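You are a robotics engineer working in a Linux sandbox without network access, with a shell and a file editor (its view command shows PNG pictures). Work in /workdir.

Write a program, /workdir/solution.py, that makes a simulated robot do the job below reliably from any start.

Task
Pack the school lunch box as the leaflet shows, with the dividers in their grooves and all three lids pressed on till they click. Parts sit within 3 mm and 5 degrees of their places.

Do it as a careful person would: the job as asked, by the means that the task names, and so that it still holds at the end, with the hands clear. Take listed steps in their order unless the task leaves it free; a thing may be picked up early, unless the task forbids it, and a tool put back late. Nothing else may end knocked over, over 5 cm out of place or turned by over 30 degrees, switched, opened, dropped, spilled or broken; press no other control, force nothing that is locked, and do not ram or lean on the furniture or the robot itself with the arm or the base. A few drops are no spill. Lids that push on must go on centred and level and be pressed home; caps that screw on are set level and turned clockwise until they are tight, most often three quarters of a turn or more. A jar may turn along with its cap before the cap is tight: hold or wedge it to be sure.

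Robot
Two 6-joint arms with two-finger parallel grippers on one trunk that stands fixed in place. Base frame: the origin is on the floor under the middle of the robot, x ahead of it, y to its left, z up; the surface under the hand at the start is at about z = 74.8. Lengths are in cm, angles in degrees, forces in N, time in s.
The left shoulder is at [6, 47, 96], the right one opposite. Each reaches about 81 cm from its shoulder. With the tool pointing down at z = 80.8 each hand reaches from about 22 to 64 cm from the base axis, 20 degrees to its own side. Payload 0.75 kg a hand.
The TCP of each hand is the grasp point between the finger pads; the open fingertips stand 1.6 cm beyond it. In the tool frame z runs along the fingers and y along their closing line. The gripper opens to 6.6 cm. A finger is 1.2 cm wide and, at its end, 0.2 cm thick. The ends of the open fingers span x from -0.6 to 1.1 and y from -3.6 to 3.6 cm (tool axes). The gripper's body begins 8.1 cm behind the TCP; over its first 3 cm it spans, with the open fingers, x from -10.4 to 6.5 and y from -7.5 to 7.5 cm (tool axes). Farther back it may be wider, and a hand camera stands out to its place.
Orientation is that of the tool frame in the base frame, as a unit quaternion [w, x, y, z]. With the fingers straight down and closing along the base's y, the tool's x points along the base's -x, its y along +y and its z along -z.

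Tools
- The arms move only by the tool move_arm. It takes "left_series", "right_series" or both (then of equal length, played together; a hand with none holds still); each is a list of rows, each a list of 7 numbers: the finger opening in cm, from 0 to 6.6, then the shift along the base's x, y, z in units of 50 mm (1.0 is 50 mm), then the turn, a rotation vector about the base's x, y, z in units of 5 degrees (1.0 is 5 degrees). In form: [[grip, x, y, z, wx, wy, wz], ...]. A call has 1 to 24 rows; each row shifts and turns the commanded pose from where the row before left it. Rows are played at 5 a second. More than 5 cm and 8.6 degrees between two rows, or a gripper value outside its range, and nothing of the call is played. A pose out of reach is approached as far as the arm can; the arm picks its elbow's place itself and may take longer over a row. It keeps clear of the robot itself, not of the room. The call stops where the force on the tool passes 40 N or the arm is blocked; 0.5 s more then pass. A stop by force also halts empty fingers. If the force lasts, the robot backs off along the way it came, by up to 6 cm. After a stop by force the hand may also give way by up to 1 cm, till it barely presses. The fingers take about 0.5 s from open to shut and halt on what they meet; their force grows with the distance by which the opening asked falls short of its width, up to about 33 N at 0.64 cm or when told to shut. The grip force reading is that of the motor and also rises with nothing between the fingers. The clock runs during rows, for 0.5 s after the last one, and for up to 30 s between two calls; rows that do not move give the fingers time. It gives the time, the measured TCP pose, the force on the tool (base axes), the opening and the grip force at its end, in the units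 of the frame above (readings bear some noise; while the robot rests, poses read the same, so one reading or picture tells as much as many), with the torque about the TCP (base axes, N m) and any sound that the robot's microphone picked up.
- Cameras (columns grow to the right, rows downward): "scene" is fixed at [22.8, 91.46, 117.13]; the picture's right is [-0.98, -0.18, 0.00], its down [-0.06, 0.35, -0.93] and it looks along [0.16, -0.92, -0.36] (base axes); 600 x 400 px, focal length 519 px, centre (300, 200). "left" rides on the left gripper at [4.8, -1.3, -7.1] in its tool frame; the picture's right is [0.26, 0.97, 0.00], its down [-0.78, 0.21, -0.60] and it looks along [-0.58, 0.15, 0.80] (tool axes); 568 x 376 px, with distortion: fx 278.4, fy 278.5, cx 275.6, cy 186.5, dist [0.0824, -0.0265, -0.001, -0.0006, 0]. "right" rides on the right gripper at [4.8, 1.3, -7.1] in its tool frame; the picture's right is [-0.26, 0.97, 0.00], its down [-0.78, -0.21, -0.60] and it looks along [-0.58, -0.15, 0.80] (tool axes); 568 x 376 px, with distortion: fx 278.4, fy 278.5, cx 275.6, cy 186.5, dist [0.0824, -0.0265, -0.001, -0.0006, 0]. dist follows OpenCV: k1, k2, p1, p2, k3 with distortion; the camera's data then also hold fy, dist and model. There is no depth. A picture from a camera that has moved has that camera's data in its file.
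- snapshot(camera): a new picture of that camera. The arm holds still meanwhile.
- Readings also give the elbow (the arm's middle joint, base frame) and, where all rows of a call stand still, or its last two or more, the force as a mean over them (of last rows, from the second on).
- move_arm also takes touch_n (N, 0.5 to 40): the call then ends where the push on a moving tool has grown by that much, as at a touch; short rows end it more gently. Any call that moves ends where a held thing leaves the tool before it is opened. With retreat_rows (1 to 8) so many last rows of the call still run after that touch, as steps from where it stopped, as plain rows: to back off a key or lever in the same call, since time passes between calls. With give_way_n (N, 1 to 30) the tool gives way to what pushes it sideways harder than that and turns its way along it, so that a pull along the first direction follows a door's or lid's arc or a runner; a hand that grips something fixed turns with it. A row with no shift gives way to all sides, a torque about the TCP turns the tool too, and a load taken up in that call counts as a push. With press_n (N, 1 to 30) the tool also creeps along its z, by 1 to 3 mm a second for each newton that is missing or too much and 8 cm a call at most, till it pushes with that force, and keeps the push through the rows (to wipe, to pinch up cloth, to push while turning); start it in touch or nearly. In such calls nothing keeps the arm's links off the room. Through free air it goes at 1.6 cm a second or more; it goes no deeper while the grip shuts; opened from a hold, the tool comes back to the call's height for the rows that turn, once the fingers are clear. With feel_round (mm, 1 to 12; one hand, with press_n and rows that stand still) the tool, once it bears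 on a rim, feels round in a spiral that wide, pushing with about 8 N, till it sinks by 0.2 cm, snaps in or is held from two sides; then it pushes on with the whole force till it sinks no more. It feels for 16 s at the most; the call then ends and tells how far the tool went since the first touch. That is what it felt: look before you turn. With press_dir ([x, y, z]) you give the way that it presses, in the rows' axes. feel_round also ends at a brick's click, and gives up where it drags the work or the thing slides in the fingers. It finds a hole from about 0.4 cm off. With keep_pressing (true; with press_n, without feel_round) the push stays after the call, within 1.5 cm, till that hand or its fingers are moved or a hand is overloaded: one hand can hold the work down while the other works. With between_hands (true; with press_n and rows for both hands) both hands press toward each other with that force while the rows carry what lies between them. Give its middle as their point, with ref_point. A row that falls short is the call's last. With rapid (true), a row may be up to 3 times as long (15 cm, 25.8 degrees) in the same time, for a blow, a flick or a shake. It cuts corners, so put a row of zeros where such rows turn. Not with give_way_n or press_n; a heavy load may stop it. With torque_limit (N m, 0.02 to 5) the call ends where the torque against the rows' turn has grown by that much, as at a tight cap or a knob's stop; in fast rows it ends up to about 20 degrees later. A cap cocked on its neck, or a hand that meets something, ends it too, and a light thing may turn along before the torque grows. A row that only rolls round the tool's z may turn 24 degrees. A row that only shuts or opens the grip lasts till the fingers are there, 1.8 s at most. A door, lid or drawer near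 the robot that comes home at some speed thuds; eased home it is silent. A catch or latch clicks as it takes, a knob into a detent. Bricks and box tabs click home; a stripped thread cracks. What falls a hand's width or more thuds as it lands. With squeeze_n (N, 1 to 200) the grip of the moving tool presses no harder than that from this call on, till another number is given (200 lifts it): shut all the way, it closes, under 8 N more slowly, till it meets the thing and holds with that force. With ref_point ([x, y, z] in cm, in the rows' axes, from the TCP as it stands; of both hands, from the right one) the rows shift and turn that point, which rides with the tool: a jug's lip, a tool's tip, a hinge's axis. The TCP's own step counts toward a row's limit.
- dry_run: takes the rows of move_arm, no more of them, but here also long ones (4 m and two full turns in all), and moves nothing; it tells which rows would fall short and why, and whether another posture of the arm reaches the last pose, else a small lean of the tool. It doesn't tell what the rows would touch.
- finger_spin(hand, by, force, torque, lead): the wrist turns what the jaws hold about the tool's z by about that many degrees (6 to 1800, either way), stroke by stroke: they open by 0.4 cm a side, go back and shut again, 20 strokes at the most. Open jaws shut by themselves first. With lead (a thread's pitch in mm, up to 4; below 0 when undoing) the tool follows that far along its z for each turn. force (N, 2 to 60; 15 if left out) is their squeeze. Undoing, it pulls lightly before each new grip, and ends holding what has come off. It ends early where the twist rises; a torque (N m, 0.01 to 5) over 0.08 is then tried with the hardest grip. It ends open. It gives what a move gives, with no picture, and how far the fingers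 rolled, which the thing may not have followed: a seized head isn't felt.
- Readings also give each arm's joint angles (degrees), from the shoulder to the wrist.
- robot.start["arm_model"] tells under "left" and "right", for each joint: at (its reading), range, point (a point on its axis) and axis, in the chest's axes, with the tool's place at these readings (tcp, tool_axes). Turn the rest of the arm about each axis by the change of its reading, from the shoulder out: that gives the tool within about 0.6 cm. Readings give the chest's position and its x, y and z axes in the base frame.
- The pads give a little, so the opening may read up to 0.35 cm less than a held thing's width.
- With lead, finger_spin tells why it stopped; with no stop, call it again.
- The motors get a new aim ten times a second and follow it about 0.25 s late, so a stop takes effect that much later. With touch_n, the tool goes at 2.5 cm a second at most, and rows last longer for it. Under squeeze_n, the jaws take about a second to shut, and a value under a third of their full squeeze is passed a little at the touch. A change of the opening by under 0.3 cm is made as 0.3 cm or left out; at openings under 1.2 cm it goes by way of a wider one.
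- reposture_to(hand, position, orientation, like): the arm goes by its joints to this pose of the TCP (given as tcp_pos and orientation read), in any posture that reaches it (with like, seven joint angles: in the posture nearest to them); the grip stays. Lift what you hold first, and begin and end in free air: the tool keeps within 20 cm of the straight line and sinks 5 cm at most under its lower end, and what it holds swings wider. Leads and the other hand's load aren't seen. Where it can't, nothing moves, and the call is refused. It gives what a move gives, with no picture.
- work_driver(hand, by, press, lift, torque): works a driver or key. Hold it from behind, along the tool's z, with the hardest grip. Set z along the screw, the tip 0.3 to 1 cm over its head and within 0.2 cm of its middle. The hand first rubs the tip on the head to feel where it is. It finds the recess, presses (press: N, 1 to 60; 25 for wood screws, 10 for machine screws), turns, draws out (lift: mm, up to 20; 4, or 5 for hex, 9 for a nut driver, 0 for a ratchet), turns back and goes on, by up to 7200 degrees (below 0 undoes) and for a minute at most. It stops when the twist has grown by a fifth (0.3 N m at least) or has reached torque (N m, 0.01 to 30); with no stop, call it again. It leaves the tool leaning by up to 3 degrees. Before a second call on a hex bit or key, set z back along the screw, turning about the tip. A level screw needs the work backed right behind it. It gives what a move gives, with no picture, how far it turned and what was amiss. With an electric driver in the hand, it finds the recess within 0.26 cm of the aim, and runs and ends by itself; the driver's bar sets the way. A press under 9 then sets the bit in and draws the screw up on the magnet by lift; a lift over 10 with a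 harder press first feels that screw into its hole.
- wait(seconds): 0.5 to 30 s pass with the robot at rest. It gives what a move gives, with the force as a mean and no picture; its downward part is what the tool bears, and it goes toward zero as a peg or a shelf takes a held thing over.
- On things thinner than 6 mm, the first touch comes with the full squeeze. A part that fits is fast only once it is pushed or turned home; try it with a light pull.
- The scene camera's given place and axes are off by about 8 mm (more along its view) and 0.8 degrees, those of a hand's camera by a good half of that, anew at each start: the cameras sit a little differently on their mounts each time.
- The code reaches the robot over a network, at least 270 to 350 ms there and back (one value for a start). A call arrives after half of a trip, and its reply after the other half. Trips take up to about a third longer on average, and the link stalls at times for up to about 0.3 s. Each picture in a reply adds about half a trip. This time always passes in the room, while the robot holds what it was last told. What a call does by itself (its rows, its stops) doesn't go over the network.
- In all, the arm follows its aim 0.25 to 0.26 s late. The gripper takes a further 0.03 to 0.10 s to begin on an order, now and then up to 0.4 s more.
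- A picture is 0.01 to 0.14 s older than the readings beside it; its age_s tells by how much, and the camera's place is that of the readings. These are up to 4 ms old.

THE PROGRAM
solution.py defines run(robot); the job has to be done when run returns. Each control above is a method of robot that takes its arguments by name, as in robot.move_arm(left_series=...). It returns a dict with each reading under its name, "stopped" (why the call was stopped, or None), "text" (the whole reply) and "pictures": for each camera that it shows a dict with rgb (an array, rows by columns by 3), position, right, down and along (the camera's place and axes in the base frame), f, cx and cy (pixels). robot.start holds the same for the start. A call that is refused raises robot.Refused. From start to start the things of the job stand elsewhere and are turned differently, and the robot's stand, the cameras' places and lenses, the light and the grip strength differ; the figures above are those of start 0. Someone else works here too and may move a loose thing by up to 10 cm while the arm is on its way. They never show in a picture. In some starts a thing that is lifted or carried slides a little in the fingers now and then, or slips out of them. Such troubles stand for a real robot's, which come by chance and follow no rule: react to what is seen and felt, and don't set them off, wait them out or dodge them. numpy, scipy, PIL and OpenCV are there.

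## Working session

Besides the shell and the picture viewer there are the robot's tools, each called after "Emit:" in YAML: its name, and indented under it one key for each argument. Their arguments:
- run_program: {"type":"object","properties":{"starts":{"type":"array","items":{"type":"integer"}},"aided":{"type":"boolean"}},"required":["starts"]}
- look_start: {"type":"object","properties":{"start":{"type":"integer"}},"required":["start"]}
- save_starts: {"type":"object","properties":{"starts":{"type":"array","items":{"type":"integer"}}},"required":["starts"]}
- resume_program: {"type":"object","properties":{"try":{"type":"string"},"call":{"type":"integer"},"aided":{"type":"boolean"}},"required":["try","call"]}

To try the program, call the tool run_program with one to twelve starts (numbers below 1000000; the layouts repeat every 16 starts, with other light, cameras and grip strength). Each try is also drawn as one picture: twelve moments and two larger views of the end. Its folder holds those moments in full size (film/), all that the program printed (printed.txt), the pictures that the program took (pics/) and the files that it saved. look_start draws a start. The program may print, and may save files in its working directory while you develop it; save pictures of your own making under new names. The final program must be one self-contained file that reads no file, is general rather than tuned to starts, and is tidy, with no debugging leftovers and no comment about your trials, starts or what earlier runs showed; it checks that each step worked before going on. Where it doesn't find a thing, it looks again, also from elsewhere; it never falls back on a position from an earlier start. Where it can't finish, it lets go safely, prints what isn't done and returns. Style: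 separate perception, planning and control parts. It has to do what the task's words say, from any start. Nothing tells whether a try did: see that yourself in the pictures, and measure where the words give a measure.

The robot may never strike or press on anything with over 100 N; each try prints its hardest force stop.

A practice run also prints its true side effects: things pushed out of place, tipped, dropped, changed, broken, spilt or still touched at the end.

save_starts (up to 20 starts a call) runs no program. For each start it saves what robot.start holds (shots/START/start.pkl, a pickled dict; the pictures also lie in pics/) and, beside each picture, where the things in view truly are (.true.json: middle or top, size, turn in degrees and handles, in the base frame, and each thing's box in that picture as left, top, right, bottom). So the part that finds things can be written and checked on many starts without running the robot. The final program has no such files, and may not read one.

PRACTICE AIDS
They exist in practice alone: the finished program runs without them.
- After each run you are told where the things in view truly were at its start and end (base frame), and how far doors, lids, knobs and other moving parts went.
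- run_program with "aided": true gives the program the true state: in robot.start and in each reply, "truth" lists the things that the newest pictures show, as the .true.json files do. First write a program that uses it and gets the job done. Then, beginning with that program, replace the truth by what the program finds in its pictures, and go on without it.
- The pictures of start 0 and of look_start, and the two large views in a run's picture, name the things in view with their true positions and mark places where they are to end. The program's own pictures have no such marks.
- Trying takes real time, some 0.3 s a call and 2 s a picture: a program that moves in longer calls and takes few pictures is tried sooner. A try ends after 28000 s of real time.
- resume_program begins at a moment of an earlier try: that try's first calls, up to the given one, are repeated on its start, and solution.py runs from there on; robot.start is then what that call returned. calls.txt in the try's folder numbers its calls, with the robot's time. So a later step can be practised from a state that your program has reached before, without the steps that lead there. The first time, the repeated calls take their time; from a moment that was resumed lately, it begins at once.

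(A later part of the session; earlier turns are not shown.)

```bash
cd /workdir; cat src/a_geometry.py src/b_kinematics.py
```

```text
"""Pack the school lunch box as its leaflet shows.

Lengths are in cm, angles in degrees, forces in N. A pose is a 4 x 4 matrix.
The file has five parts: geometry, the arms' kinematics, perception, planning
and control; the job itself comes last.
"""
import itertools

import cv2
import numpy as np
from scipy.ndimage import map_coordinates
from scipy.spatial import ConvexHull

# =============================================================================
# Geometry
# =============================================================================
DEG = np.pi / 180
X, Y, Z = np.eye(3)


def turn(vector):
    """Rotation matrix of a rotation vector in degrees."""
    return cv2.Rodrigues(np.asarray(vector, float) * DEG)[0]


def turn_vector(rotation):
    """Rotation vector, in degrees, of a rotation matrix."""
    r = rotation
    v = np.array([r[2, 1] - r[1, 2], r[0, 2] - r[2, 0], r[1, 0] - r[0, 1]]) / 2
    sine, cosine = np.linalg.norm(v), (np.trace(r) - 1) / 2
    if sine < 1e-7 and cosine < 0:
        return cv2.Rodrigues(np.ascontiguousarray(r))[0].ravel() / DEG
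    return v / DEG * (np.arctan2(sine, cosine) / sine if sine > 1e-12 else 1.0)


def pose(position=(0, 0, 0), rotation=None):
    result = np.eye(4)
    result[:3, 3] = position
    if rotation is not None:
        result[:3, :3] = rotation
    return result


def flat_pose(x, y, z, yaw=0.0):
    return pose((x, y, z), turn(Z * yaw))


def inverse(t):
    return pose(-t[:3, :3].T @ t[:3, 3], t[:3, :3].T)


def apply(t, points):
    return np.asarray(points, float) @ t[:3, :3].T + t[:3, 3]


def nudge(step):
    """The pose of a six-vector: a shift and a rotation vector."""
    return pose(step[:3], turn(step[3:]))


def step_of(t):
    """The inverse of nudge."""
    return np.r_[t[:3, 3], turn_vector(t[:3, :3])]


def shifted(t, shift):
    return pose(t[:3, 3] + shift, t[:3, :3])


def between(a, b, share):
    """The pose that share of the way from a to b."""
    rotation = turn(share * turn_vector(b[:3, :3] @ a[:3, :3].T)) @ a[:3, :3]
    return pose(a[:3, 3] + share * (b[:3, 3] - a[:3, 3]), rotation)


def gap(a, b):
    """Distance and angle between two poses."""
    step = step_of(inverse(a) @ b)
    return np.linalg.norm(step[:3]), np.linalg.norm(step[3:])


def yaw_of(t):
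    return np.arctan2(t[1, 0], t[0, 0]) / DEG


def tilt_of(t):
    return np.arccos(np.clip(t[2, 2], -1, 1)) / DEG


def wrap(angle, period=360.0):
    return (angle + period / 2) % period - period / 2


def quaternion_matrix(q):
    w, x, y, z = np.asarray(q, float) / np.linalg.norm(q)
    return np.array([
        [1 - 2 * (y * y + z * z), 2 * (x * y - w * z), 2 * (x * z + w * y)],
        [2 * (x * y + w * z), 1 - 2 * (x * x + z * z), 2 * (y * z - w * x)],
        [2 * (x * z - w * y), 2 * (y * z + w * x), 1 - 2 * (x * x + y * y)]])


class Solid:
    """A convex body, given by its corners."""

    def __init__(self, *corner_sets):
        hull = ConvexHull(np.vstack(corner_sets))
        self.corners = hull.points[hull.vertices]
        self.planes = np.unique(np.round(hull.equations, 4), axis=0)

    def depth(self, points):
        """How deep points lie inside; below zero, how far outside at least."""
        return -(points @ self.planes[:, :3].T + self.planes[:, 3]).max(-1)

    def entry(self, origin, directions):
        """Where rays enter, in lengths of their direction; inf for a miss."""
        speed = directions @ self.planes[:, :3].T
        room = -(self.planes[:, :3] @ origin + self.planes[:, 3])
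        at = room / np.where(np.abs(speed) < 1e-9, 1e-9, speed)
        enter = np.where(speed < -1e-9, at, 0.0).max(-1)
        leave = np.where(speed >= -1e-9, at, np.inf).min(-1)
        return np.where(np.maximum(enter, 0) < leave, enter, np.inf)


def ring(radius, z, count=40):
    angle = np.arange(count) * 2 * np.pi / count
    return np.c_[radius * np.cos(angle), radius * np.sin(angle), np.full(count, z)]


def oblong(half_x, half_y, z, radius=0.0):
    """A level rectangle about the z axis, with rounded corners."""
    points = []
    for quarter, (sx, sy) in enumerate([(1, 1), (-1, 1), (-1, -1), (1, -1)]):
        angle = (quarter * 90 + np.linspace(0, 90, 4 if radius else 1)) * DEG
        points += [(sx * (half_x - radius) + radius * np.cos(a),
                    sy * (half_y - radius) + radius * np.sin(a), z) for a in angle]
    return np.array(points)


def block(xs, ys, zs):
    return Solid(list(itertools.product(xs, ys, zs)))


def lathe(*profile):
    """A convex solid of revolution from (radius, z) pairs."""
    return Solid(*[ring(radius, z) for radius, z in profile])




# =============================================================================
# Kinematics
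# =============================================================================
SIDES = ("left", "right")
SHOULDERS = {"left": np.array([6.0, 47.0, 96.0]), "right": np.array([6.0, -47.0, 96.0])}
UPPER_ARM, UPPER_ARM_BEND, FOREARM, HAND = 30.594, 11.31, 30.0, 19.99
JOINT_RANGES = np.array([[-175, 175], [-104, 70], [2, 178], [-175, 175], [-105, 126], [-175, 175]])
DOWN = np.diag([-1.0, 1.0, -1.0])
OPEN = 6.6


def about_y(angle):
    c, s = np.cos(angle * DEG), np.sin(angle * DEG)
    return np.array([[c, 0, s], [0, 1, 0], [-s, 0, c]])


def about_z(angle):
    c, s = np.cos(angle * DEG), np.sin(angle * DEG)
    return np.array([[c, -s, 0], [s, c, 0], [0, 0, 1]])


def leaning(yaw, lean):
    """The tool pointing down, leaning forward about its level closing line."""
    return about_z(yaw) @ about_y(-lean) @ DOWN


def chain(side, joints):
    """The tool's pose, and each joint's point and axis."""
    waist = about_z(joints[0])
    forearm = waist @ about_y(joints[1] + joints[2])
    rolled = forearm @ about_z(joints[3])
    hand = rolled @ about_y(joints[4]) @ about_z(joints[5])
    shoulder = SHOULDERS[side]
    elbow = shoulder + (waist @ about_y(joints[1] + UPPER_ARM_BEND))[:, 2] * UPPER_ARM
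    wrist = elbow + forearm[:, 2] * FOREARM
    points = np.array([shoulder, shoulder, elbow, wrist, wrist, wrist])
    axes = np.array([Z, waist[:, 1], waist[:, 1], forearm[:, 2], rolled[:, 1], hand[:, 2]])
    return pose(wrist + hand[:, 2] * HAND, hand), points, axes


def tool_at(side, joints):
    return chain(side, joints)[0]


def wrist_of(tool):
    return tool[:3, 3] - tool[:3, 2] * HAND


def stretch(side, tool):
    """The distance from shoulder to wrist."""
    return np.linalg.norm(wrist_of(tool) - SHOULDERS[side])


def joints_for(side, tool):
    """The joint angles, elbow up, that put the tool at a pose."""
    x, y, z = wrist_of(tool) - SHOULDERS[side]
    cosine = (x * x + y * y + z * z - UPPER_ARM ** 2 - FOREARM ** 2) / (2 * UPPER_ARM * FOREARM)
    bend = np.arccos(np.clip(cosine, -1, 1))
    waist = np.arctan2(y, x) / DEG
    upper = (np.arctan2(np.hypot(x, y), z)
             - np.arctan2(FOREARM * np.sin(bend), UPPER_ARM + FOREARM * np.cos(bend))) / DEG
    rest = (about_z(waist) @ about_y(upper + bend / DEG)).T @ tool[:3, :3]
    return np.array([waist, upper - UPPER_ARM_BEND, bend / DEG + UPPER_ARM_BEND,
                     np.arctan2(rest[1, 2], rest[0, 2]) / DEG,
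                     np.arccos(np.clip(rest[2, 2], -1, 1)) / DEG,
                     np.arctan2(rest[2, 1], -rest[2, 0]) / DEG])


def lever_arms(side, joints, point):
    """How far a point that rides with the tool moves for a degree of each joint."""
    _, points, axes = chain(side, joints)
    return np.cross(axes, point - points).T * DEG


def within_range(joints, margin=8.0):
    """Whether joint angles keep off their stops, and the wrist off its dead centre."""
    inside = (joints > JOINT_RANGES[:, 0] + margin) & (joints < JOINT_RANGES[:, 1] - margin)
    return inside.all() and joints[4] > margin


def yaw_and_lean(tool):
    """The tool's turn about the vertical, and the rotation vector of its lean after that turn."""
    rotation = tool[:3, :3] @ DOWN
    axis = np.cross(rotation[2], Z)
    lean = axis / (np.linalg.norm(axis) + 1e-12) * tilt_of(rotation)
    return yaw_of(rotation @ turn(-lean)), lean


def line(start, goal):
    """Close poses on the straight way from one pose to another."""
    distance, angle = gap(start, goal)
    return [between(start, goal, share) for share in np.linspace(0, 1, int(max(distance, angle / 3)) + 2)]


def sweep(side, start, goal):
    """Close poses along which the wrist goes straight and the hand turns the way its joints allow."""
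    (yaw, lean), (last_yaw, last_lean) = yaw_and_lean(start), yaw_and_lean(goal)
    short = wrap(last_yaw - yaw)
    for swing in (short, short - np.copysign(360, short)):
        count = int(max(gap(start, goal)[0] / 1.5, abs(swing) / 4, np.linalg.norm(last_lean - lean) / 3)) + 2
        path = []
        for share in np.linspace(0, 1, count):
            rotation = about_z(yaw + share * swing) @ turn(lean + share * (last_lean - lean)) @ DOWN
            position = (1 - share) * wrist_of(start) + share * wrist_of(goal) + HAND * rotation[:, 2]
            position[2] = (1 - share) * start[2, 3] + share * goal[2, 3]
            path.append(pose(position, rotation))
        joints = np.array([joints_for(side, tool) for tool in path])
        if np.abs(np.diff(joints, axis=0)).max() < 60 and all(within_range(q, 5.0) for q in joints[1:-1]):
            return path
    return None
```

```bash
cd /workdir; cat src/c_belief.py src/d_pictures.py
```

```text
# =============================================================================
# Perception: what is believed about the arms and the things
# =============================================================================
def carry_step(source, target):
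    """The matrix that restates a small step of one pose as a step of another."""
    relative = inverse(target) @ source
    rotation = relative[:3, :3]
    result = np.zeros((6, 6))
    result[:3, :3] = result[3:, 3:] = rotation
    result[:3, 3:] = np.cross(relative[:3, 3], rotation.T).T * DEG
    return result


class Belief:
    """An extended Kalman filter over a tree of frames, six numbers to each."""

    def __init__(self):
        self.frames = []
        self.covariance = np.zeros((0, 0))

    def add(self, frame, sigmas):
        size = len(self.covariance)
        self.frames.append(frame)
        self.covariance = np.pad(self.covariance, (0, 6))
        self.covariance[size:, size:] = np.diag(np.square(sigmas))
        return slice(size, size + 6)

    def doubt(self, frame, sigmas):
        """The frame may have moved by about that much along and about its own axes."""
        self.covariance[frame.slot, frame.slot] += np.diag(np.square(sigmas))

    def fade(self, frame, keep, sigmas):
        """Let a frame's local pose decay toward none at all."""
        frame.local = nudge(keep * step_of(frame.local))
        self.covariance[frame.slot] *= keep
        self.covariance[:, frame.slot] *= keep
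        self.doubt(frame, np.sqrt(1 - keep ** 2) * np.asarray(sigmas))

    def attach(self, frame, parent):
        """From now on the frame rides with that parent; None is the room."""
        at = frame.pose
        rows = frame.sensitivity(at) - (parent.sensitivity(at) if parent else 0)
        self.covariance[frame.slot] = rows @ self.covariance
        self.covariance[:, frame.slot] = self.covariance @ rows.T
        frame.parent, frame.local = parent, inverse(parent.pose) @ at if parent else at

    def relative(self, frame, viewer):
        """How the state's errors move a frame as seen from another, or in the room."""
        at = frame.pose
        return frame.sensitivity(at) - (viewer.sensitivity(at) if viewer else 0)

    def spread(self, frame, viewer=None):
        rows = self.relative(frame, viewer)
        return rows @ self.covariance @ rows.T

    def surprise(self, rows, misfit, noise):
        return misfit @ np.linalg.solve(rows @ self.covariance @ rows.T + noise, misfit)

    def update(self, rows, misfit, noise):
        shared = self.covariance @ rows.T
        gain = np.linalg.solve(rows @ shared + noise, shared.T).T
        step = gain @ misfit
        covariance = self.covariance - gain @ shared.T
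        self.covariance = (covariance + covariance.T) / 2 + np.diag((0.03 * step) ** 2)
        for frame in self.frames:
            frame.correct(step[frame.slot])


class Frame:
    """An uncertain pose, relative to a parent frame or to the room."""

    def __init__(self, belief, parent, local, sigmas):
        self.belief, self.parent, self.local = belief, parent, local
        self.slot = belief.add(self, sigmas)

    @property
    def pose(self):
        return self.parent.pose @ self.local if self.parent else self.local

    def sensitivity(self, at):
        """How the state's errors move a pose that rides with this frame."""
        rows = self.parent.sensitivity(at) if self.parent else np.zeros((6, len(self.belief.covariance)))
        rows[:, self.slot] += carry_step(self.pose, at)
        return rows

    def correct(self, step):
        self.local = self.local @ nudge(step)


class Flange:
    """The frame at an arm's end: its joints' readings are off by unknown angles."""

    def __init__(self, belief, side):
        self.belief, self.side = belief, side
        self.readings, self.offsets = np.zeros(6), np.zeros(6)
        self.slot = belief.add(self, [0.9, 0.7, 0.7, 2.5, 2.0, 4.0])

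    @property
    def pose(self):
        return tool_at(self.side, self.readings + self.offsets)

    def sensitivity(self, at):
        _, points, axes = chain(self.side, self.readings + self.offsets)
        rows = np.zeros((6, len(self.belief.covariance)))
        rows[:3, self.slot] = at[:3, :3].T @ np.cross(axes, at[:3, 3] - points).T * DEG
        rows[3:, self.slot] = at[:3, :3].T @ axes.T
        return rows

    def correct(self, step):
        self.offsets = self.offsets + step


def camera_mount(side):
    """The hand camera's nominal pose in the tool frame."""
    sign = 1 if side == "left" else -1
    right, along = np.array([0.2565 * sign, 0.9665, 0.0]), np.array([-0.5762, 0.153 * sign, 0.8028])
    along /= np.linalg.norm(along)
    right = (right - along * (right @ along)) / np.linalg.norm(right)
    return pose([4.8, -1.3 * sign, -7.05], np.stack([right, np.cross(along, right), along], 1))


class Hand:
    """Where a hand's fingers and camera truly are, given its arm's readings."""
    FLEX = [0.07, 0.07, 0.07, 0.12, 0.12, 0.12]

    def __init__(self, belief, side):
        self.belief, self.side = belief, side
        self.flange = Flange(belief, side)
        self.flex = Frame(belief, self.flange, np.eye(4), self.FLEX)
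        self.tool = Frame(belief, self.flex, np.eye(4), [0.1, 0.1, 0.15, 0.2, 0.2, 0.2])
        self.camera = Frame(belief, self.tool, camera_mount(side), [0.35, 0.35, 0.5, 0.4, 0.4, 0.4])
        self.opening = OPEN
        self.held = None

    def read(self, readings):
        """Take in the joint angles as the motors report them."""
        travel = np.linalg.norm(readings - self.flange.readings)
        self.belief.fade(self.flex, np.exp(-travel / 60), self.FLEX)
        self.flange.readings = readings

    def readings_for(self, tool):
        """What the joints will read when the tool truly is at a pose."""
        flange = tool @ inverse(self.flex.local @ self.tool.local)
        return joints_for(self.side, flange) - self.flange.offsets


# =============================================================================
# Perception: fitting outlines to pictures
# =============================================================================
class Picture:
    """A picture with its lens model."""

    def __init__(self, data):
        self.rgb = np.asarray(data["rgb"])[..., :3].astype(np.float32)
        self.size = np.array(self.rgb.shape[1::-1])
        self.focal = np.array([data["f"], data.get("fy", data["f"])], float)
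        self.centre = np.array([data["cx"], data["cy"]], float) - 0.5
        self.lens = np.array(data.get("dist", np.zeros(5)), float)
        u, _, vt = np.linalg.svd(np.stack([data["right"], data["down"], data["along"]], 1))
        self.given = pose(data["position"], u @ vt)
        self.masks = {}

    def pixels(self, points):
        """Where points in the camera's frame show."""
        flat = points[..., :2] / np.maximum(points[..., 2:], 0.05)
        x, y = flat[..., 0], flat[..., 1]
        k1, k2, p1, p2, _ = self.lens
        r2 = np.minimum(x * x + y * y, 2.5)
        gain = 1 + k1 * r2 + k2 * r2 * r2
        bent = np.stack([x * gain + 2 * p1 * x * y + p2 * (r2 + 2 * x * x),
                         y * gain + 2 * p2 * x * y + p1 * (r2 + 2 * y * y)], -1)
        return bent * self.focal + self.centre

    def rays(self, pixels):
        """Directions in the camera's frame, of unit depth."""
        flat = (np.asarray(pixels, float) - self.centre) / self.focal
        depth = np.ones_like(flat[..., :1])
        for _ in range(4):
            flat = flat + (pixels - self.pixels(np.concatenate([flat, depth], -1))) / self.focal / 1.04
        return np.concatenate([flat, depth], -1)

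    def inside(self, pixels, margin=3):
        return ((pixels > margin) & (pixels < self.size - 1 - margin)).all(-1)

    def mask(self, colour):
        if colour not in self.masks:
            smooth = cv2.GaussianBlur(self.rgb, (0, 0), 0.8)
            self.masks[colour] = colour(*np.moveaxis(smooth, -1, 0)).astype(np.float32)
        return self.masks[colour]


def sample(image, pixels):
    return map_coordinates(image, [pixels[..., 1], pixels[..., 0]], order=1, mode="nearest")


def hidden(rays, depths, screens):
    """Which rays meet a screen before that depth. A screen is (the camera's pose in its frame, solids)."""
    result = np.zeros(rays.shape[:-1], bool)
    for camera, solids in screens:
        directions = rays @ camera[:3, :3].T
        for solid in solids:
            result |= solid.entry(camera[:3, 3], directions) < depths
    return result


def silhouette(picture, solids, seen, spacing=4.0):
    """Evenly spaced points on the solids' outlines, and the outlines' directions there."""
    points, tangents = [np.zeros((0, 3))], [np.zeros((0, 3))]
    for solid in solids:
        corners = apply(seen, solid.corners)
        flat = corners[:, :2] / np.maximum(corners[:, 2:], 0.5)
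        order = cv2.convexHull(flat.astype(np.float32), returnPoints=False).ravel()
        a, b = order, np.roll(order, -1)
        ahead = (corners[a, 2] > 0.5) & (corners[b, 2] > 0.5)
        if not ahead.any():
            continue
        a, b = a[ahead], b[ahead]
        lengths = np.linalg.norm(flat[a] - flat[b], axis=1) * picture.focal[0]
        ends = np.cumsum(lengths)
        at = np.arange(spacing / 2, min(ends[-1], 2e4), spacing)
        edge = np.searchsorted(ends, at)
        share = 1 - (ends[edge] - at) / lengths[edge]
        a, b = a[edge], b[edge]
        share = share * corners[a, 2] / (share * corners[a, 2] + (1 - share) * corners[b, 2])
        tangents.append(solid.corners[b] - solid.corners[a])
        points.append(solid.corners[a] + share[:, None] * tangents[-1])
    return np.vstack(points), np.vstack(tangents)


def in_view(picture, points, tangents, solids, seen, screens):
    """Those outline points that nothing hides, with their pixels and outward normals."""
    ahead = apply(seen, points)
    pixels = picture.pixels(ahead)
    along = picture.pixels(apply(seen, points + 1e-3 * tangents)) - pixels
    normals = np.c_[along[:, 1], -along[:, 0]] / (np.linalg.norm(along, axis=1, keepdims=True) + 1e-12)
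    keep = np.flatnonzero(picture.inside(pixels))
    beyond = picture.rays(pixels[keep, None] + normals[keep, None] * np.array([[0.7], [3.0]]))
    keep = keep[~hidden(beyond, np.inf, [(inverse(seen), solids)]).any(1)]
    around = picture.rays(pixels[keep, None] + 4 * np.array([[1, 0], [-1, 0], [0, 1], [0, -1]]))
    keep = keep[~hidden(around, ahead[keep, 2:] - 0.15, screens).any(1)]
    return points[keep], pixels[keep], normals[keep]


def find_edges(picture, colour, pixels, normals, reach):
    """How far along each normal the colour ends, to a fraction of a pixel; nan where it doesn't."""
    offsets = np.arange(-reach - 3, reach + 3.01)
    inside = sample(picture.mask(colour), pixels[:, None] + normals[:, None] * offsets[:, None])
    count = len(offsets) - 6
    drop = sum(inside[:, k:k + count] - inside[:, 6 - k:6 - k + count] for k in range(3)) / 3
    best = np.argmax(drop - 0.3 * np.abs(offsets[3:-3]) / reach, 1)
    edge = offsets[3:-3][best]
    across = np.arange(-3, 3.01, 0.5)
    beside = np.c_[-normals[:, 1], normals[:, 0]][:, None, None] * np.array([[-1.2], [0], [1.2]])
    for _ in range(2):
        line = pixels[:, None] + normals[:, None] * (edge[:, None] + across)[..., None]
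        shades = np.stack([sample(picture.rgb[..., c], line[:, :, None] + beside).mean(2) for c in range(3)], -1)
        near, far = shades[:, 1:4].mean(1, keepdims=True), shades[:, -4:-1].mean(1, keepdims=True)
        cover = ((shades - far) * (near - far)).sum(-1) / (((near - far) ** 2).sum(-1) + 1e-6)
        edge = edge + np.clip(np.clip(cover, 0, 1)[:, 2:-2].sum(1) / 2 - 2.25, -1, 1)
    return np.where(drop[np.arange(len(best)), best] > 0.55, edge, np.nan)


def edge_slopes(picture, seen, points, normals):
    """How far outline points move along their normals for a step of the pose."""
    pixels = picture.pixels(apply(seen, points))
    moved = [picture.pixels(apply(seen @ nudge(1e-3 * step), points)) for step in np.eye(6)]
    return np.stack([((other - pixels) * normals).sum(1) * 1e3 for other in moved], 1)


class Fit:
    """The pose, in the camera's frame, at which an outline best lies on the edges of its colour."""

    def __init__(self, picture, colour, outline, guess, spread):
        self.pose, self.expected, self.matched = guess, 0, 0
        self.information, self.pull = np.zeros((6, 6)), np.zeros(6)
        points, _, normals = outline(guess)
        if len(points) < 8:
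            return
        slopes = edge_slopes(picture, guess, points, normals)
        widest = 2.5 * np.sqrt(np.percentile(((slopes @ spread) * slopes).sum(1), 80))
        prior = np.linalg.inv(spread)
        for reach in [r for r in (36, 26, 18, 12, 8) if r < 1.4 * widest] + [6, 4, 3, 3]:
            self.refine(picture, colour, outline, reach, prior, step_of(inverse(guess) @ self.pose))

    def refine(self, picture, colour, outline, reach, prior, so_far):
        points, pixels, normals = outline(self.pose)
        self.expected, self.matched = len(points), 0
        if len(points) < 8:
            return
        edges = find_edges(picture, colour, pixels, normals, reach)
        found = np.isfinite(edges)
        slopes, edges = edge_slopes(picture, self.pose, points[found], normals[found]), edges[found]
        step, scale = np.zeros(6), max(reach / 4, 0.75)
        for tolerance in np.array([3, 3, 1, 1, 1, 1]) * scale:
            weights = 0.3 / scale ** 2 / (1 + ((edges - slopes @ step) / tolerance) ** 2) ** 2
            self.information = slopes.T @ (slopes * weights[:, None])
            step = np.linalg.solve(self.information + prior, slopes.T @ (weights * edges) - prior @ so_far)
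        misses = edges - slopes @ step
        self.pose, self.pull = self.pose @ nudge(step), slopes.T @ (weights * misses)
        self.matched = int((np.abs(misses) < 1.5).sum())

    @property
    def share(self):
        return self.matched / max(self.expected, 1)

    def measurement(self, guess):
        """Rows and values of unit noise that measure the step from a guess to the true pose."""
        values, vectors = np.linalg.eigh(self.information)
        roots, vectors = np.sqrt(values[values > 1e-4]), vectors[:, values > 1e-4]
        rows = (vectors * roots).T
        return rows, rows @ step_of(inverse(guess) @ self.pose) + vectors.T @ self.pull / roots
```

```bash
cd /workdir; cat src/g_control.py dev/lab.py dev/build.sh
```

```text
# =============================================================================
# Control: moving the arms
# =============================================================================
class Joints:
    """Sag and friction of an arm's soft joints, learnt from where the arm comes to rest."""
    STIFFNESS = np.array([2.0, 4.4, 3.9, 0.6, 1.2, 0.25])  # N m a degree
    FRICTION = np.array([0.19, 1.2, 0.55, 0.25, 0.35, 0.33])  # degrees by which a joint trails
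    STILL = np.array([0.05, 0.08, 0.12, 0.12, 0.12, 0.2])  # a smaller turn isn't asked for

    def __init__(self):
        self.terms = np.c_[[0, 0.35, 0.25, 0, 0, 0], self.FRICTION]
        self.spread = np.array([np.diag([0.5 * f, 0.15 * f]) ** 2 for f in self.FRICTION])

    def aim(self, angles, senses):
        """The command under which joints that turn in those senses arrive at those angles."""
        sag = self.terms[:, 0] + [0, 1.6 * np.sin((angles[1] + UPPER_ARM_BEND) * DEG), 0, 0, 0, 0]
        return angles - sag + self.terms[:, 1] * senses

    def learn(self, misses, senses, travel):
        for j, friction in enumerate(self.FRICTION):
            self.spread[j, 0, 0] += (0.03 + 0.2 * friction * min(travel / 40, 1)) ** 2
            if senses[j]:
                row = np.array([1, -senses[j]])
                gain = self.spread[j] @ row / (row @ self.spread[j] @ row + 0.1 ** 2)
                self.terms[j] += gain * np.clip(misses[j], -friction, friction)
                self.spread[j] -= np.outer(gain, row @ self.spread[j])


def paced(costs):
    """Where along a path each row ends, if a row may cost one: gentle at both ends."""
    total = max(costs.sum(), 1e-6)
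    count = int(total) + 3
    rows = np.arange(count)
    speeds = np.minimum(np.minimum((rows + 1) / 2, 0.15 * 2.0 ** (count - 1 - rows)), 1)
    while speeds.sum() < total:
        speeds = np.insert(speeds, len(speeds) // 2, 1)
    marks = np.cumsum(speeds) / speeds.sum() * total
    return np.interp(marks, np.r_[0, np.cumsum(costs)], np.arange(len(costs) + 1))


class Arm:
    """Moves one hand along true poses."""

    def __init__(self, robot, hand):
        self.robot, self.hand, self.side = robot, hand, hand.side
        self.joints = Joints()
        self.grip = OPEN
        self.read(robot.start)
        self.command = tool_at(self.side, self.joints.aim(hand.flange.readings, 0))

    @property
    def pose(self):
        return self.hand.tool.pose

    def read(self, reply):
        """The joint angles come rounded; the tool's place refines them."""
        self.reply = reply
        mirror = -1 if self.side == "left" else 1
        angles = np.array(reply[self.side + "_joint angles"])[[0, 1, 3, 4, 5, 6]] * [mirror, 1, 1, mirror, 1, mirror]
        place = tool_at(self.side, angles)[:3, 3]
        self.hand.read(angles + np.linalg.pinv(lever_arms(self.side, angles, place), 0.1)
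                       @ (reply[self.side + "_tcp_pos"] - place))
        self.hand.opening = reply[self.side + "_gripper_width"]

    def play(self, commands, **options):
        """Send commanded poses as rows; tells why they were stopped, if so."""
        rows = []
        for command in commands:
            shift = command[:3, 3] - self.command[:3, 3]
            rotation = turn_vector(command[:3, :3] @ self.command[:3, :3].T)
            count = int(max(np.linalg.norm(shift) / 4.8, np.linalg.norm(rotation) / 8.4)) + 1
            rows += [[float(self.grip), *map(float, np.r_[shift, rotation] / 5 / count)]] * count
            self.command = command
        for part in np.array_split(np.array(rows), (len(rows) + 23) // 24):
            self.read(self.robot.move_arm(**{self.side + "_series": part.tolist()}, **options))
            if self.reply["stopped"]:
                self.command = tool_at(self.side, self.hand.flange.readings)
                return self.reply["stopped"]
        return None

    def follow(self, path, pace=3.5, free=True, **options):
        """Go along close true poses by so many cm a row, making up for sag and friction."""
        start = self.hand.flange.readings
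        joints = np.array([self.hand.readings_for(tool) for tool in path])
        steps = np.array([gap(a, b) for a, b in zip(path, path[1:])])
        costs = np.max([steps[:, 0] / pace, steps[:, 1] / (2.2 * pace),
                        np.abs(np.diff(joints, axis=0)).max(1) / (3 * pace)], axis=0)
        anchor, senses, commands = start.copy(), np.zeros(6), []
        for at in paced(costs):
            angles = np.array([np.interp(at, np.arange(len(path)), joint) for joint in joints.T])
            moving = np.abs(angles - anchor) > Joints.STILL
            senses[moving], anchor[moving] = np.sign(angles - anchor)[moving], angles[moving]
            commands.append(tool_at(self.side, self.joints.aim(angles, senses)))
        commands += [commands[-1]] * 2 + [tool_at(self.side, self.joints.aim(angles, 0))]
        stopped = self.play(commands, **options)
        if free and not stopped:
            self.joints.learn(self.hand.flange.readings - angles, senses, np.linalg.norm(angles - start))
        return stopped

    def go(self, target, pace=1.0, **options):
        return self.follow(line(self.pose, target), pace, **options)

    def push(self, force):
        """Press straight down with about that force, and let up again."""
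        angles = self.hand.flange.readings
        torques = -lever_arms(self.side, angles, tool_at(self.side, angles)[:3, 3])[2] / DEG / 100
        resting = self.joints.aim(angles, 0)
        loaded = self.joints.aim(angles, np.clip(torques * 20, -1, 1)) + force * torques / Joints.STIFFNESS
        shares = [0.25, 0.5, 0.7, 0.85, 1, 1, 1, 1]
        stopped = self.play([tool_at(self.side, resting + share * (loaded - resting)) for share in shares])
        self.pressed = self.reply
        self.play([tool_at(self.side, self.joints.aim(self.hand.flange.readings, 0))] * 2)
        return stopped

    def set_grip(self, opening, rows=3, **options):
        self.grip = opening
        return self.play([self.command] * rows, **options)


import pickle, time
np.set_printoptions(precision=2, suppress=True, linewidth=200)
LOG = []
NOTES = open('notes.txt', 'w')
def note(*a, show=False):
    print(*a, file=NOTES); NOTES.flush()
    if show: print(*a)
def dump(): pickle.dump(LOG, open('log.pkl', 'wb'))
def teal(r, g, b):
    return ((np.minimum(g, b * 1.15) - r) / (g + 12) > 0.2) & (b < g * 1.35) & (g > 18)
def dark(r, g, b):
    top = np.maximum(np.maximum(r, g), b); low = np.minimum(np.minimum(r, g), b)
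    return (top < 100) & (top - low < 14 + .15 * top)
FL = np.array([[.96,0,1.6],[-.07,0,1.6],[-1.57,.38,-3],[.96,.07,1.6],[1.91,1.96,-3]])
def finger_lines(w):
    P=[];Tn=[]
    for sg in (1,-1):
        V=FL.copy(); V[:,1]=sg*(V[:,1]+w/2)
        for a,b,ts in [(0,1,np.linspace(.25,.75,8)),(1,2,np.linspace(.05,.8,24)),(4,3,np.linspace(.45,.95,20))]:
            P.append(V[a]+ts[:,None]*(V[b]-V[a])); Tn.append(np.tile((V[b]-V[a])*-sg,(len(ts),1)))
    return np.vstack(P),np.vstack(Tn)
def fingers(w):
    out=[]
    for sg in (1,-1):
        for V in ([[.96,0,1.6],[-.07,0,1.6],[.96,.07,1.6],[-.07,.07,1.6],[-2.39,.59,-5.5],[2.45,.5,-5.5],[2.1,2.35,-3.9],[-1.9,2.35,-3.9]],
                  list(itertools.product([-2,3.05],[.1,2.9],[-5.15,-7.5]))+[[2.1,2.9,-4.3],[2.1,.1,-4.3]]):
            V=np.array(V,float); V[:,1]=sg*(V[:,1]+w/2); out.append(Solid(V))
    return out
BOXS = [Solid(oblong(7.8,10.8,4.6,.6),oblong(7.8,10.8,.3,.6),oblong(7.6,10.6,0,.6)),Solid(oblong(8.2,11.2,3.75,.1),oblong(8.2,11.2,3.45,.1))]
def extra(r): return [l for l in r['text'].split('\n') if not l.startswith(('t:','left','right','chest','stops so'))] or ''
PINCH=np.array([.45,0,1.0])
class Lab:
    def __init__(s, robot):
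        s.robot=robot; s.belief=Belief(); s.hands={k:Hand(s.belief,k) for k in SIDES}; s.arms={k:Arm(robot,s.hands[k]) for k in SIDES}
        s.truth={}; s.take(robot.start); s.pics={k:[] for k in SIDES}
        b=s.T('teal lunch box'); s.box=Frame(s.belief,None,flat_pose(*b['centre'][:2],74.8,b['yaw']+90),[.03,.03,.02,.1,.1,.15])
    def take(s,r):
        names={t['name'] for t in r.get('truth',[])}
        for n in names: s.truth[n]=[t for t in r['truth'] if t['name']==n]
    def T(s,name,k=0): return s.truth[name][k]
    def foot(s,name,k=0):
        t=s.T(name,k); return flat_pose(*t['centre'][:2],t['foot_top_z'][0],t['yaw'])
    def snap(s,side,tag,fit=False):
        r=s.robot.snapshot(camera=side); s.take(r); c=r['pictures'][side]; p=Picture(c); h=s.hands[side]
        keep=h.flange.readings.copy(); h.flange.readings=joints_for(side,p.given@inverse(camera_mount(side)))
        s.belief.doubt(h.flex,[.04,.04,.04,.07,.07,.07])
        if fit:
            b=s.T('teal lunch box'); P=flat_pose(*b['centre'][:2],74.8,b['yaw']+90)
            if gap(P,s.box.pose)[0]>.4 or gap(P,s.box.pose)[1]>1.5:
                note('box moved',P[:3,3],show=True); s.box.local=P; s.belief.doubt(s.box,[.05,.05,0,0,0,.4])
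            guess=inverse(h.camera.pose)@s.box.pose; scr=[(h.camera.local,fingers(h.opening))]
            f=Fit(p,teal,lambda T:in_view(p,*silhouette(p,BOXS,T),BOXS,T,scr),guess,s.belief.spread(s.box,h.camera)+np.diag([.1,.1,.1,.3,.3,.3])**2)
            rows,val=f.measurement(guess); noise=np.eye(len(val))+rows@np.diag([.03,.03,.03,.1,.1,.1])**2@rows.T
            J=rows@s.belief.relative(s.box,h.camera)
            note('fit',side,f.matched,f.expected,step_of(inverse(guess)@f.pose),'chi %.1f'%s.belief.surprise(J,val,noise))
            if f.share>.5: s.belief.update(J,val,noise)
        if h.opening>6.5: s.pics[side].append(c)
        LOG.append(dict(tag=tag,side=side,r=r,cam=h.camera.pose,tool=h.tool.pose,opening=h.opening,box=s.box.pose,other=s.hands['left' if side=='right' else 'right'].tool.pose))
        h.flange.readings=keep
        return p
    def mount(s,side):
        h=s.hands[side]; c=dict(s.pics[side][0]); c['rgb']=np.sort([x['rgb'] for x in s.pics[side]],0)[-2]
        p=Picture(c); P,Tn=finger_lines(6.61); guess=inverse(h.camera.local)
        f=Fit(p,dark,lambda T:in_view(p,P,Tn,[],T,[]),guess,s.belief.spread(h.tool,h.camera)+np.diag([.15,.15,.15,.1,.1,.1])**2)
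        rows,val=f.measurement(guess); noise=np.eye(len(val))+rows@np.diag([.01,.01,.02,.03,.03,.03])**2@rows.T
        J=rows@s.belief.relative(h.tool,h.camera)
        note('mount',side,f.matched,f.expected,'chi %.1f'%s.belief.surprise(J,val,noise)); s.belief.update(J,val,noise)
        note('  offsets',h.flange.offsets,'tool',step_of(h.tool.local),'mount',step_of(inverse(camera_mount(side))@h.camera.local))
    def aimed(s,side,target,dist,yaw,lean,px=(276,110)):
        M=s.hands[side].camera.local; d=np.array([(px[0]-276)/278,(px[1]-186)/278,1]); d/=np.linalg.norm(d); R=leaning(yaw,lean)
        return pose(np.array(target)-R@apply(M,d*dist),R)
    def go(s,side,T,pace=3.0,tag='',**kw):
        A=s.arms[side]; st=A.follow(sweep(side,A.pose,T) if pace>=3 else line(A.pose,T),pace,**kw); e=step_of(inverse(pose(T[:3,3]))@A.pose@inverse(pose(rotation=T[:3,:3])))
        note('go',side,tag,'t',A.reply['t'],T[:3,3],'err',e,'q',A.hand.flange.readings-A.hand.readings_for(T),'F',A.reply[side+'_ft_force'],'g',A.hand.opening,extra(A.reply))
        return st
    def shot(s,side,target,dist,yaw,lean,tag,fit=False,px=(276,110),low=83.):
        T=s.aimed(side,target,dist,yaw,lean,px); q=joints_for(side,T)
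        if stretch(side,T)>57.5 or T[2,3]<low or abs(q[5])>165 or q[4]<15: note('skip',tag); return False
        s.go(side,T); s.snap(side,tag,fit); return True
    def park(s,side):
        sg=1 if side=='left' else -1; s.go(side,pose([28,sg*38,103],leaning(-sg*20,0)))
    def calibrate(s,side,n=6):
        sg=1 if side=='left' else -1; k=0
        for dist,yaw,lean in [(34,-40,10),(26,-10,5),(26,-85,10),(30,-60,-10),(24,-50,25),(32,-5,22),(27,-30,-5),(30,-100,20),(33,-70,25),(34,-45,25),(30,-30,28),(30,-55,20)]:
            k+=s.shot(side,s.box.pose[:3,3]+[0,0,1],dist,yaw*sg,lean,'box',True,(276,125),86)
            if k==4 and len(s.pics[side])==4: s.mount(side)
            if k>=n: break
        note('  offsets',s.hands[side].flange.offsets,'tool',step_of(s.hands[side].tool.local),'joints',s.arms[side].joints.terms.T)
    def sync(s,side):
        A=s.arms[side]; T=A.command; R=T[:3,:3]; from scipy.spatial.transform import Rotation as Ro; q=Ro.from_matrix(R).as_quat()[[3,0,1,2]]
        A.read(s.robot.reposture_to(hand=side,position=[float(v) for v in T[:3,3]],orientation=[float(v) for v in q],like=A.reply[side+'_joint angles']))
        note('sync',side,A.reply['t'],A.hand.flange.readings-joints_for(side,T),A.reply['stopped'])

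    def show(s,name,k=None):
        for t in (s.truth[name] if k is None else [s.T(name,k)]):
            b=s.box.pose; note('   truth',name,t['centre'],t['yaw'],t['tilt'],t['foot_top_z'],'in box',apply(inverse(b),t['centre']))
    def near(s,name,p): return min(s.truth[name],key=lambda t:np.linalg.norm(np.array(t['centre'])-p))
    def grip(s,side,w,rows=4,**kw):
        A=s.arms[side]; A.set_grip(w,rows,**kw); note('grip',side,w,'t',A.reply['t'],'g',A.hand.opening,'f',A.reply[side+'_finger_force'],A.pose[:3,3],A.reply[side+'_ft_force'],extra(A.reply))
    def push(s,side,f):
        A=s.arms[side]; p=A.pose[:3,3]; A.push(f); r=A.pressed; note('push',side,f,'t',r['t'],'moved',A.pose[:3,3]-p,'F',r[side+'_ft_force'],extra(r),extra(A.reply))
    def tool(s,point,yaw,lean):
        R=leaning(yaw,lean); return pose(np.array(point)-R@PINCH,R)
    def travel(s,side,T,z=88.):
        A=s.arms[side]
        if A.pose[2,3]<z-.5: s.go(side,shifted(A.pose,Z*(z-A.pose[2,3])),2.,tag='up')
        s.go(side,shifted(T,Z*max(0,z-T[2,3])),3.5,tag='over')
        if T[2,3]<z: s.go(side,T,2.,tag='down')
    def fine(s,side,T):
        for _ in range(3):
            d,a=gap(s.arms[side].pose,T)
            if d<.09 and a<.5: break
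            s.go(side,T,.5,tag='fine')
    def watch(s,side):
        sg=1 if side=='left' else -1
        s.go(side,s.aimed(side,s.box.pose[:3,3]+[0,0,3],36,-sg*85,22,(276,120)))
#!/bin/bash
# usage: build.sh exp.py
cd /workdir
cat src/a_geometry.py src/b_kinematics.py src/c_belief.py src/d_pictures.py src/g_control.py dev/lab.py "$@" > solution.py && python3 -m py_compile solution.py && rm -rf __pycache__
```

```bash
cd /workdir; cat dev/an.py dev/mont.py; cat dev/x2.py | head -50; python3 - <<'E'
import pickle
for run in ['007_start4','007_start14','007_start6']:
    L=pickle.load(open(f'runs/{run}/log.pkl','rb'))
    print(run,[(i,l['side'][0],l['tag']) for i,l in enumerate(L)])
E
```

```text
import sys; sys.path.insert(0,'/workdir/dev')
for f in ['a_geometry','b_kinematics','c_belief','d_pictures']: exec(open(f'/workdir/src/{f}.py').read())
from mont import mont, snaps
np.set_printoptions(precision=2,suppress=True,linewidth=180)
def rect(s,o,u,v,w,h,res=40,frame=np.eye(4)):
    """orthographic view of a plane: origin o (centre), unit axes u (right), v (down), size w x h"""
    p=Picture(s['c']); U,V=np.meshgrid((np.arange(w*res)+.5)/res-w/2,(np.arange(h*res)+.5)/res-h/2)
    P=np.asarray(o)+U[...,None]*np.asarray(u)+V[...,None]*np.asarray(v)
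    m=p.pixels(apply(inverse(s['cam'])@frame,P)).astype(np.float32)
    return cv2.remap(s['c']['rgb'],m[...,0],m[...,1],cv2.INTER_CUBIC)
def grid(im,res,step=1,col=(255,0,255)):
    im=im.copy(); h,w=im.shape[:2]
    for x in np.arange(w/2%(res*step),w,res*step):
        for y in np.arange(h/2%(res*step),h,res*step):
            cv2.circle(im,(int(x),int(y)),3 if abs(x-w/2)<1 and abs(y-h/2)<1 else 1,col,-1)
    return im
def gam(im,g=.55): return (255*(im/255.)**g).astype(np.uint8)
src=open('/workdir/dev/lab.py').read(); exec(src[src.index('def teal'):src.index('class Lab')])
def refit(s,solids=None,colour=None,T=None,sig=(.3,.3,.3,.6,.6,.6)):
    solids=solids or BOXS; colour=colour or teal; T=s['box'] if T is None else T
    p=Picture(s['c']); guess=inverse(s['cam'])@T; scr=[(inverse(s['tool'])@s['cam'],fingers(s['opening']))]
    f=Fit(p,colour,lambda T:in_view(p,*silhouette(p,solids,T),solids,T,scr),guess,np.diag(sig)**2)
    return f,dict(s,cam=T@inverse(f.pose))
import sys,pickle,numpy as np,cv2
from PIL import Image
def mont(ims,cols,out,scale=1,labels=None):
    ims=[cv2.resize(np.ascontiguousarray(i),None,fx=scale,fy=scale,interpolation=cv2.INTER_CUBIC if scale>1 else cv2.INTER_AREA) if scale!=1 else np.ascontiguousarray(i).copy() for i in ims]
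    h=max(i.shape[0] for i in ims);w=max(i.shape[1] for i in ims)
    M=np.zeros((h*((len(ims)+cols-1)//cols),w*cols,3),np.uint8)
    for k,i in enumerate(ims):
        if labels: cv2.putText(i,str(labels[k]),(4,i.shape[0]-6),0,0.55,(255,0,255),2)
        M[k//cols*h:k//cols*h+i.shape[0],k%cols*w:k%cols*w+i.shape[1]]=i
    Image.fromarray(M).save(out)
def snaps(run):
    return [dict(l,c=list(l['r']['pictures'].values())[0]) for l in pickle.load(open(f'/workdir/runs/{run}/log.pkl','rb')) if l['r'].get('pictures')]
if __name__=='__main__':
    S=snaps(sys.argv[1]); idx=eval(sys.argv[2]); cols=int(sys.argv[3]); sc=float(sys.argv[4]) if len(sys.argv)>4 else 1
    idx=[i for i in idx if i<len(S)]
    mont([S[i]['c']['rgb'] for i in idx],cols,'/workdir/view/a.png',sc,[f"{i} {S[i]['tag']}" for i in idx])
def run(robot):
    L=Lab(robot)
    try: work(L)
    finally: dump()
def work(L):
    side='left'; A=L.arms[side]; L.park('right')
    def rep(T):
        from scipy.spatial.transform import Rotation as Ro; q=Ro.from_matrix(T[:3,:3]).as_quat()[[3,0,1,2]]
        A.read(L.robot.reposture_to(hand=side,position=[float(v) for v in T[:3,3]],orientation=[float(v) for v in q],like=A.reply[side+'_joint angles'])); A.command=T
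    def show(tag):
        e=A.hand.flange.readings-joints_for(side,A.command); note(tag,A.reply['t'],e,A.reply[side+'_ft_force'],A.reply['stopped'] or '')
        LOG.append(dict(tag=tag,r={},q=A.hand.flange.readings.copy(),qc=joints_for(side,A.command),t=A.reply['t']))
    T0=pose([38,12,92],leaning(-30,10)); rep(T0); show('rep'); q0=joints_for(side,T0); note(q0)
    for j,amps in [(0,[(20,4),(1,2)]),(1,[(-12,4),(-3,4)]),(2,[(15,4),(2,3)]),(4,[(-20,4),(2,2)]),(5,[(40,6)]),(3,[(20,4)])]:
        for amp,n in amps:
            for a,b in ((0,1),(1,0)):
                A.play([tool_at(side,q0+np.eye(6)[j]*amp*(a+(b-a)*(k+1)/n)) for k in range(n)]); show(f'j{j} {amp*(b-a)}')
                for w in (.5,1.5):
                    A.read(L.robot.wait(seconds=w)); show('   wait')
    rep(shifted(T0,[0,0,4])); rep(T0); show('rep')
    # press on the table in front of the box
    b=L.box.pose[:3,3]; A.set_grip(0); spot=np.array([b[0]-14,b[1]+8,74.8+1.6])
    for lean in (0,25):
        T=pose(spot,leaning(-55,lean)); L.go(side,shifted(T,[0,0,5]),tag='above'); note('stretch',stretch(side,T))
        c0=A.command
        for dz in list(range(3,11))+list(range(9,2,-2)):
            st=A.play([shifted(c0,[0,0,-dz+.5]),shifted(c0,[0,0,-dz]),shifted(c0,[0,0,-dz])]); show(f'down {dz} {A.pose[:3,3]} {A.reply[side+"_torque"]}')
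            if st: note(A.reply['text']); break
        L.go(side,shifted(T,[0,0,1]),tag='above')
        for n in (8,20,30):
            A.read(L.robot.move_arm(left_series=[[0,0,0,0,0,0,0]]*12,press_n=n,press_dir=[0,0,-1])); show(f'press {n} {A.pose[:3,3]}'); 
            if n==8: note(A.reply['text'])
            A.read(L.robot.wait(seconds=1)); show(f'   wait {A.pose[:3,3]}')
        A.play([shifted(A.command,[0,0,k]) for k in range(1,7)]); show(f'up {A.pose[:3,3]}')
        rep(shifted(T,[0,0,8])); show('rep')
        A.play([shifted(A.command,[0,0,-k]) for k in range(1,12)],touch_n=4); c=shifted(T,[0,0,0]); A.command=pose(A.reply['left_tcp_pos'],quaternion_matrix(A.reply['left_orientation'])); show(f'touch {A.pose[:3,3]}'); note(A.reply['text'][:300])
        A.play([shifted(A.command,[0,0,k]) for k in range(1,9)]); show(f'up {A.pose[:3,3]}')
        rep(shifted(T,[0,0,12])); rep(shifted(T,[0,0,3])); A.play([shifted(A.command,[0,0,k]) for k in range(1,6)]); show(f'up again {A.pose[:3,3]}')
007_start4 [(0, 'l', 'box'), (1, 'l', 'box'), (2, 'l', 'box'), (3, 'l', 'box'), (4, 'l', 'box'), (5, 'l', 'box'), (6, 'l', 'groove'), (7, 'l', 'groove'), (8, 'l', 'groove'), (9, 'l', 'groove'), (10, 'l', 'leaflet'), (11, 'l', 'long divider'), (12, 'l', 'long divider'), (13, 'l', 'long divider'), (14, 'l', 'long divider'), (15, 'l', 'long divider'), (16, 'l', 'short divider'), (17, 'l', 'short divider'), (18, 'l', 'short divider'), (19, 'l', 'short divider'), (20, 'l', 'short divider'), (21, 'l', 'lunch box lid'), (22, 'l', 'lunch box lid'), (23, 'l', 'lunch box lid'), (24, 'l', 'lunch box lid'), (25, 'l', 'lunch box lid'), (26, 'r', 'box'), (27, 'r', 'box'), (28, 'r', 'box'), (29, 'r', 'box'), (30, 'r', 'box'), (31, 'r', 'box'), (32, 'r', 'freezer block'), (33, 'r', 'freezer block'),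 (34, 'r', 'freezer block'), (35, 'r', 'purple snack pot'), (36, 'r', 'purple snack pot'), (37, 'r', 'purple snack pot'), (38, 'r', 'yellow snack pot'), (39, 'r', 'yellow snack pot'), (40, 'r', 'yellow snack pot'), (41, 'r', 'yellow pot lid'), (42, 'r', 'yellow pot lid'), (43, 'r', 'yellow pot lid'), (44, 'r', 'satsuma'), (45, 'r', 'satsuma'), (46, 'r', 'satsuma'), (47, 'r', 'chocolate muffin'), (48, 'r', 'chocolate muffin'), (49, 'r', 'chocolate muffin'), (50, 'r', 'sandwich quarter'), (51, 'r', 'sandwich quarter'), (52, 'r', 'sandwich quarter'), (53, 'l', 'gripper'), (54, 'l', 'gripper')]
007_start14 [(0, 'l', 'box'), (1, 'l', 'box'), (2, 'l', 'box'), (3, 'l', 'box'), (4, 'l', 'box'), (5, 'l', 'box'), (6, 'l', 'groove'), (7, 'l', 'groove'), (8, 'l', 'groove'), (9, 'l', 'groove'), (10, 'l', 'groove'), (11, 'l', 'groove'), (12, 'l', 'groove'), (13, 'l', 'leaflet'), (14, 'l', 'leaflet'), (15, 'l', 'long divider'), (16, 'l', 'long divider'), (17, 'l', 'long divider'), (18, 'l', 'long divider'), (19, 'l', 'long divider'), (20, 'l', 'short divider'), (21, 'l', 'short divider'), (22, 'l', 'short divider'), (23, 'l', 'short divider'), (24, 'l', 'short divider'), (25, 'l', 'lunch box lid'), (26, 'l', 'lunch box lid'), (27, 'l', 'lunch box lid'), (28, 'l', 'lunch box lid'), (29, 'l', 'lunch box lid'), (30, 'r', 'box'), (31, 'r', 'box'), (32, 'r', 'box'), (33, 'r', 'box'), (34, 'r', 'box'), (35, 'r', 'freezer block'), (36, 'r', 'purple snack pot'), (37, 'r', 'yellow snack pot'), (38, 'r', 'yellow snack pot'), (39, 'r', 'yellow snack pot'), (40, 'r', 'yellow pot lid'), (41, 'r', 'yellow pot lid'), (42, 'r', 'yellow pot lid'), (43, 'r', 'satsuma'), (44, 'r', 'satsuma'), (45, 'r', 'satsuma'), (46, 'r', 'chocolate muffin'), (47, 'r', 'chocolate muffin'), (48, 'r', 'chocolate muffin'),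 (49, 'r', 'sandwich quarter'), (50, 'r', 'sandwich quarter'), (51, 'l', 'gripper'), (52, 'l', 'gripper')]
007_start6 [(0, 'l', 'box'), (1, 'l', 'box'), (2, 'l', 'box'), (3, 'l', 'box'), (4, 'l', 'box'), (5, 'l', 'box'), (6, 'l', 'groove'), (7, 'l', 'groove'), (8, 'l', 'groove'), (9, 'l', 'groove'), (10, 'l', 'leaflet'), (11, 'l', 'long divider'), (12, 'l', 'long divider'), (13, 'l', 'long divider'), (14, 'l', 'long divider'), (15, 'l', 'long divider'), (16, 'l', 'short divider'), (17, 'l', 'short divider'), (18, 'l', 'short divider'), (19, 'l', 'short divider'), (20, 'l', 'lunch box lid'), (21, 'l', 'lunch box lid'), (22, 'l', 'lunch box lid'), (23, 'l', 'lunch box lid'), (24, 'l', 'lunch box lid'), (25, 'r', 'box'), (26, 'r', 'box'), (27, 'r', 'box'), (28, 'r', 'box'), (29, 'r', 'box'), (30, 'r', 'box'), (31, 'r', 'freezer block'), (32, 'r', 'freezer block'), (33, 'r', 'freezer block'), (34, 'r', 'purple snack pot'), (35, 'r', 'purple snack pot'), (36, 'r', 'purple snack pot'), (37, 'r', 'yellow snack pot'), (38, 'r', 'yellow snack pot'), (39, 'r', 'yellow snack pot'), (40, 'r', 'yellow pot lid'), (41, 'r', 'yellow pot lid'), (42, 'r', 'yellow pot lid'), (43, 'r', 'satsuma'), (44, 'r', 'satsuma'), (45, 'r', 'satsuma'), (46, 'r', 'chocolate muffin'), (47, 'r', 'chocolate muffin'), (48, 'r', 'chocolate muffin'), (49, 'r', 'sandwich quarter'), (50, 'r', 'sandwich quarter'), (51, 'r', 'sandwich quarter'), (52, 'l', 'gripper'), (53, 'l', 'gripper')]
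```

```bash
cd /workdir; python3 dev/mont.py 007_start4 "[32,34,36,37,39,40,42,43,45,46,48,49,51,52,23]" 3 0.9
```

```text
(no output)
```

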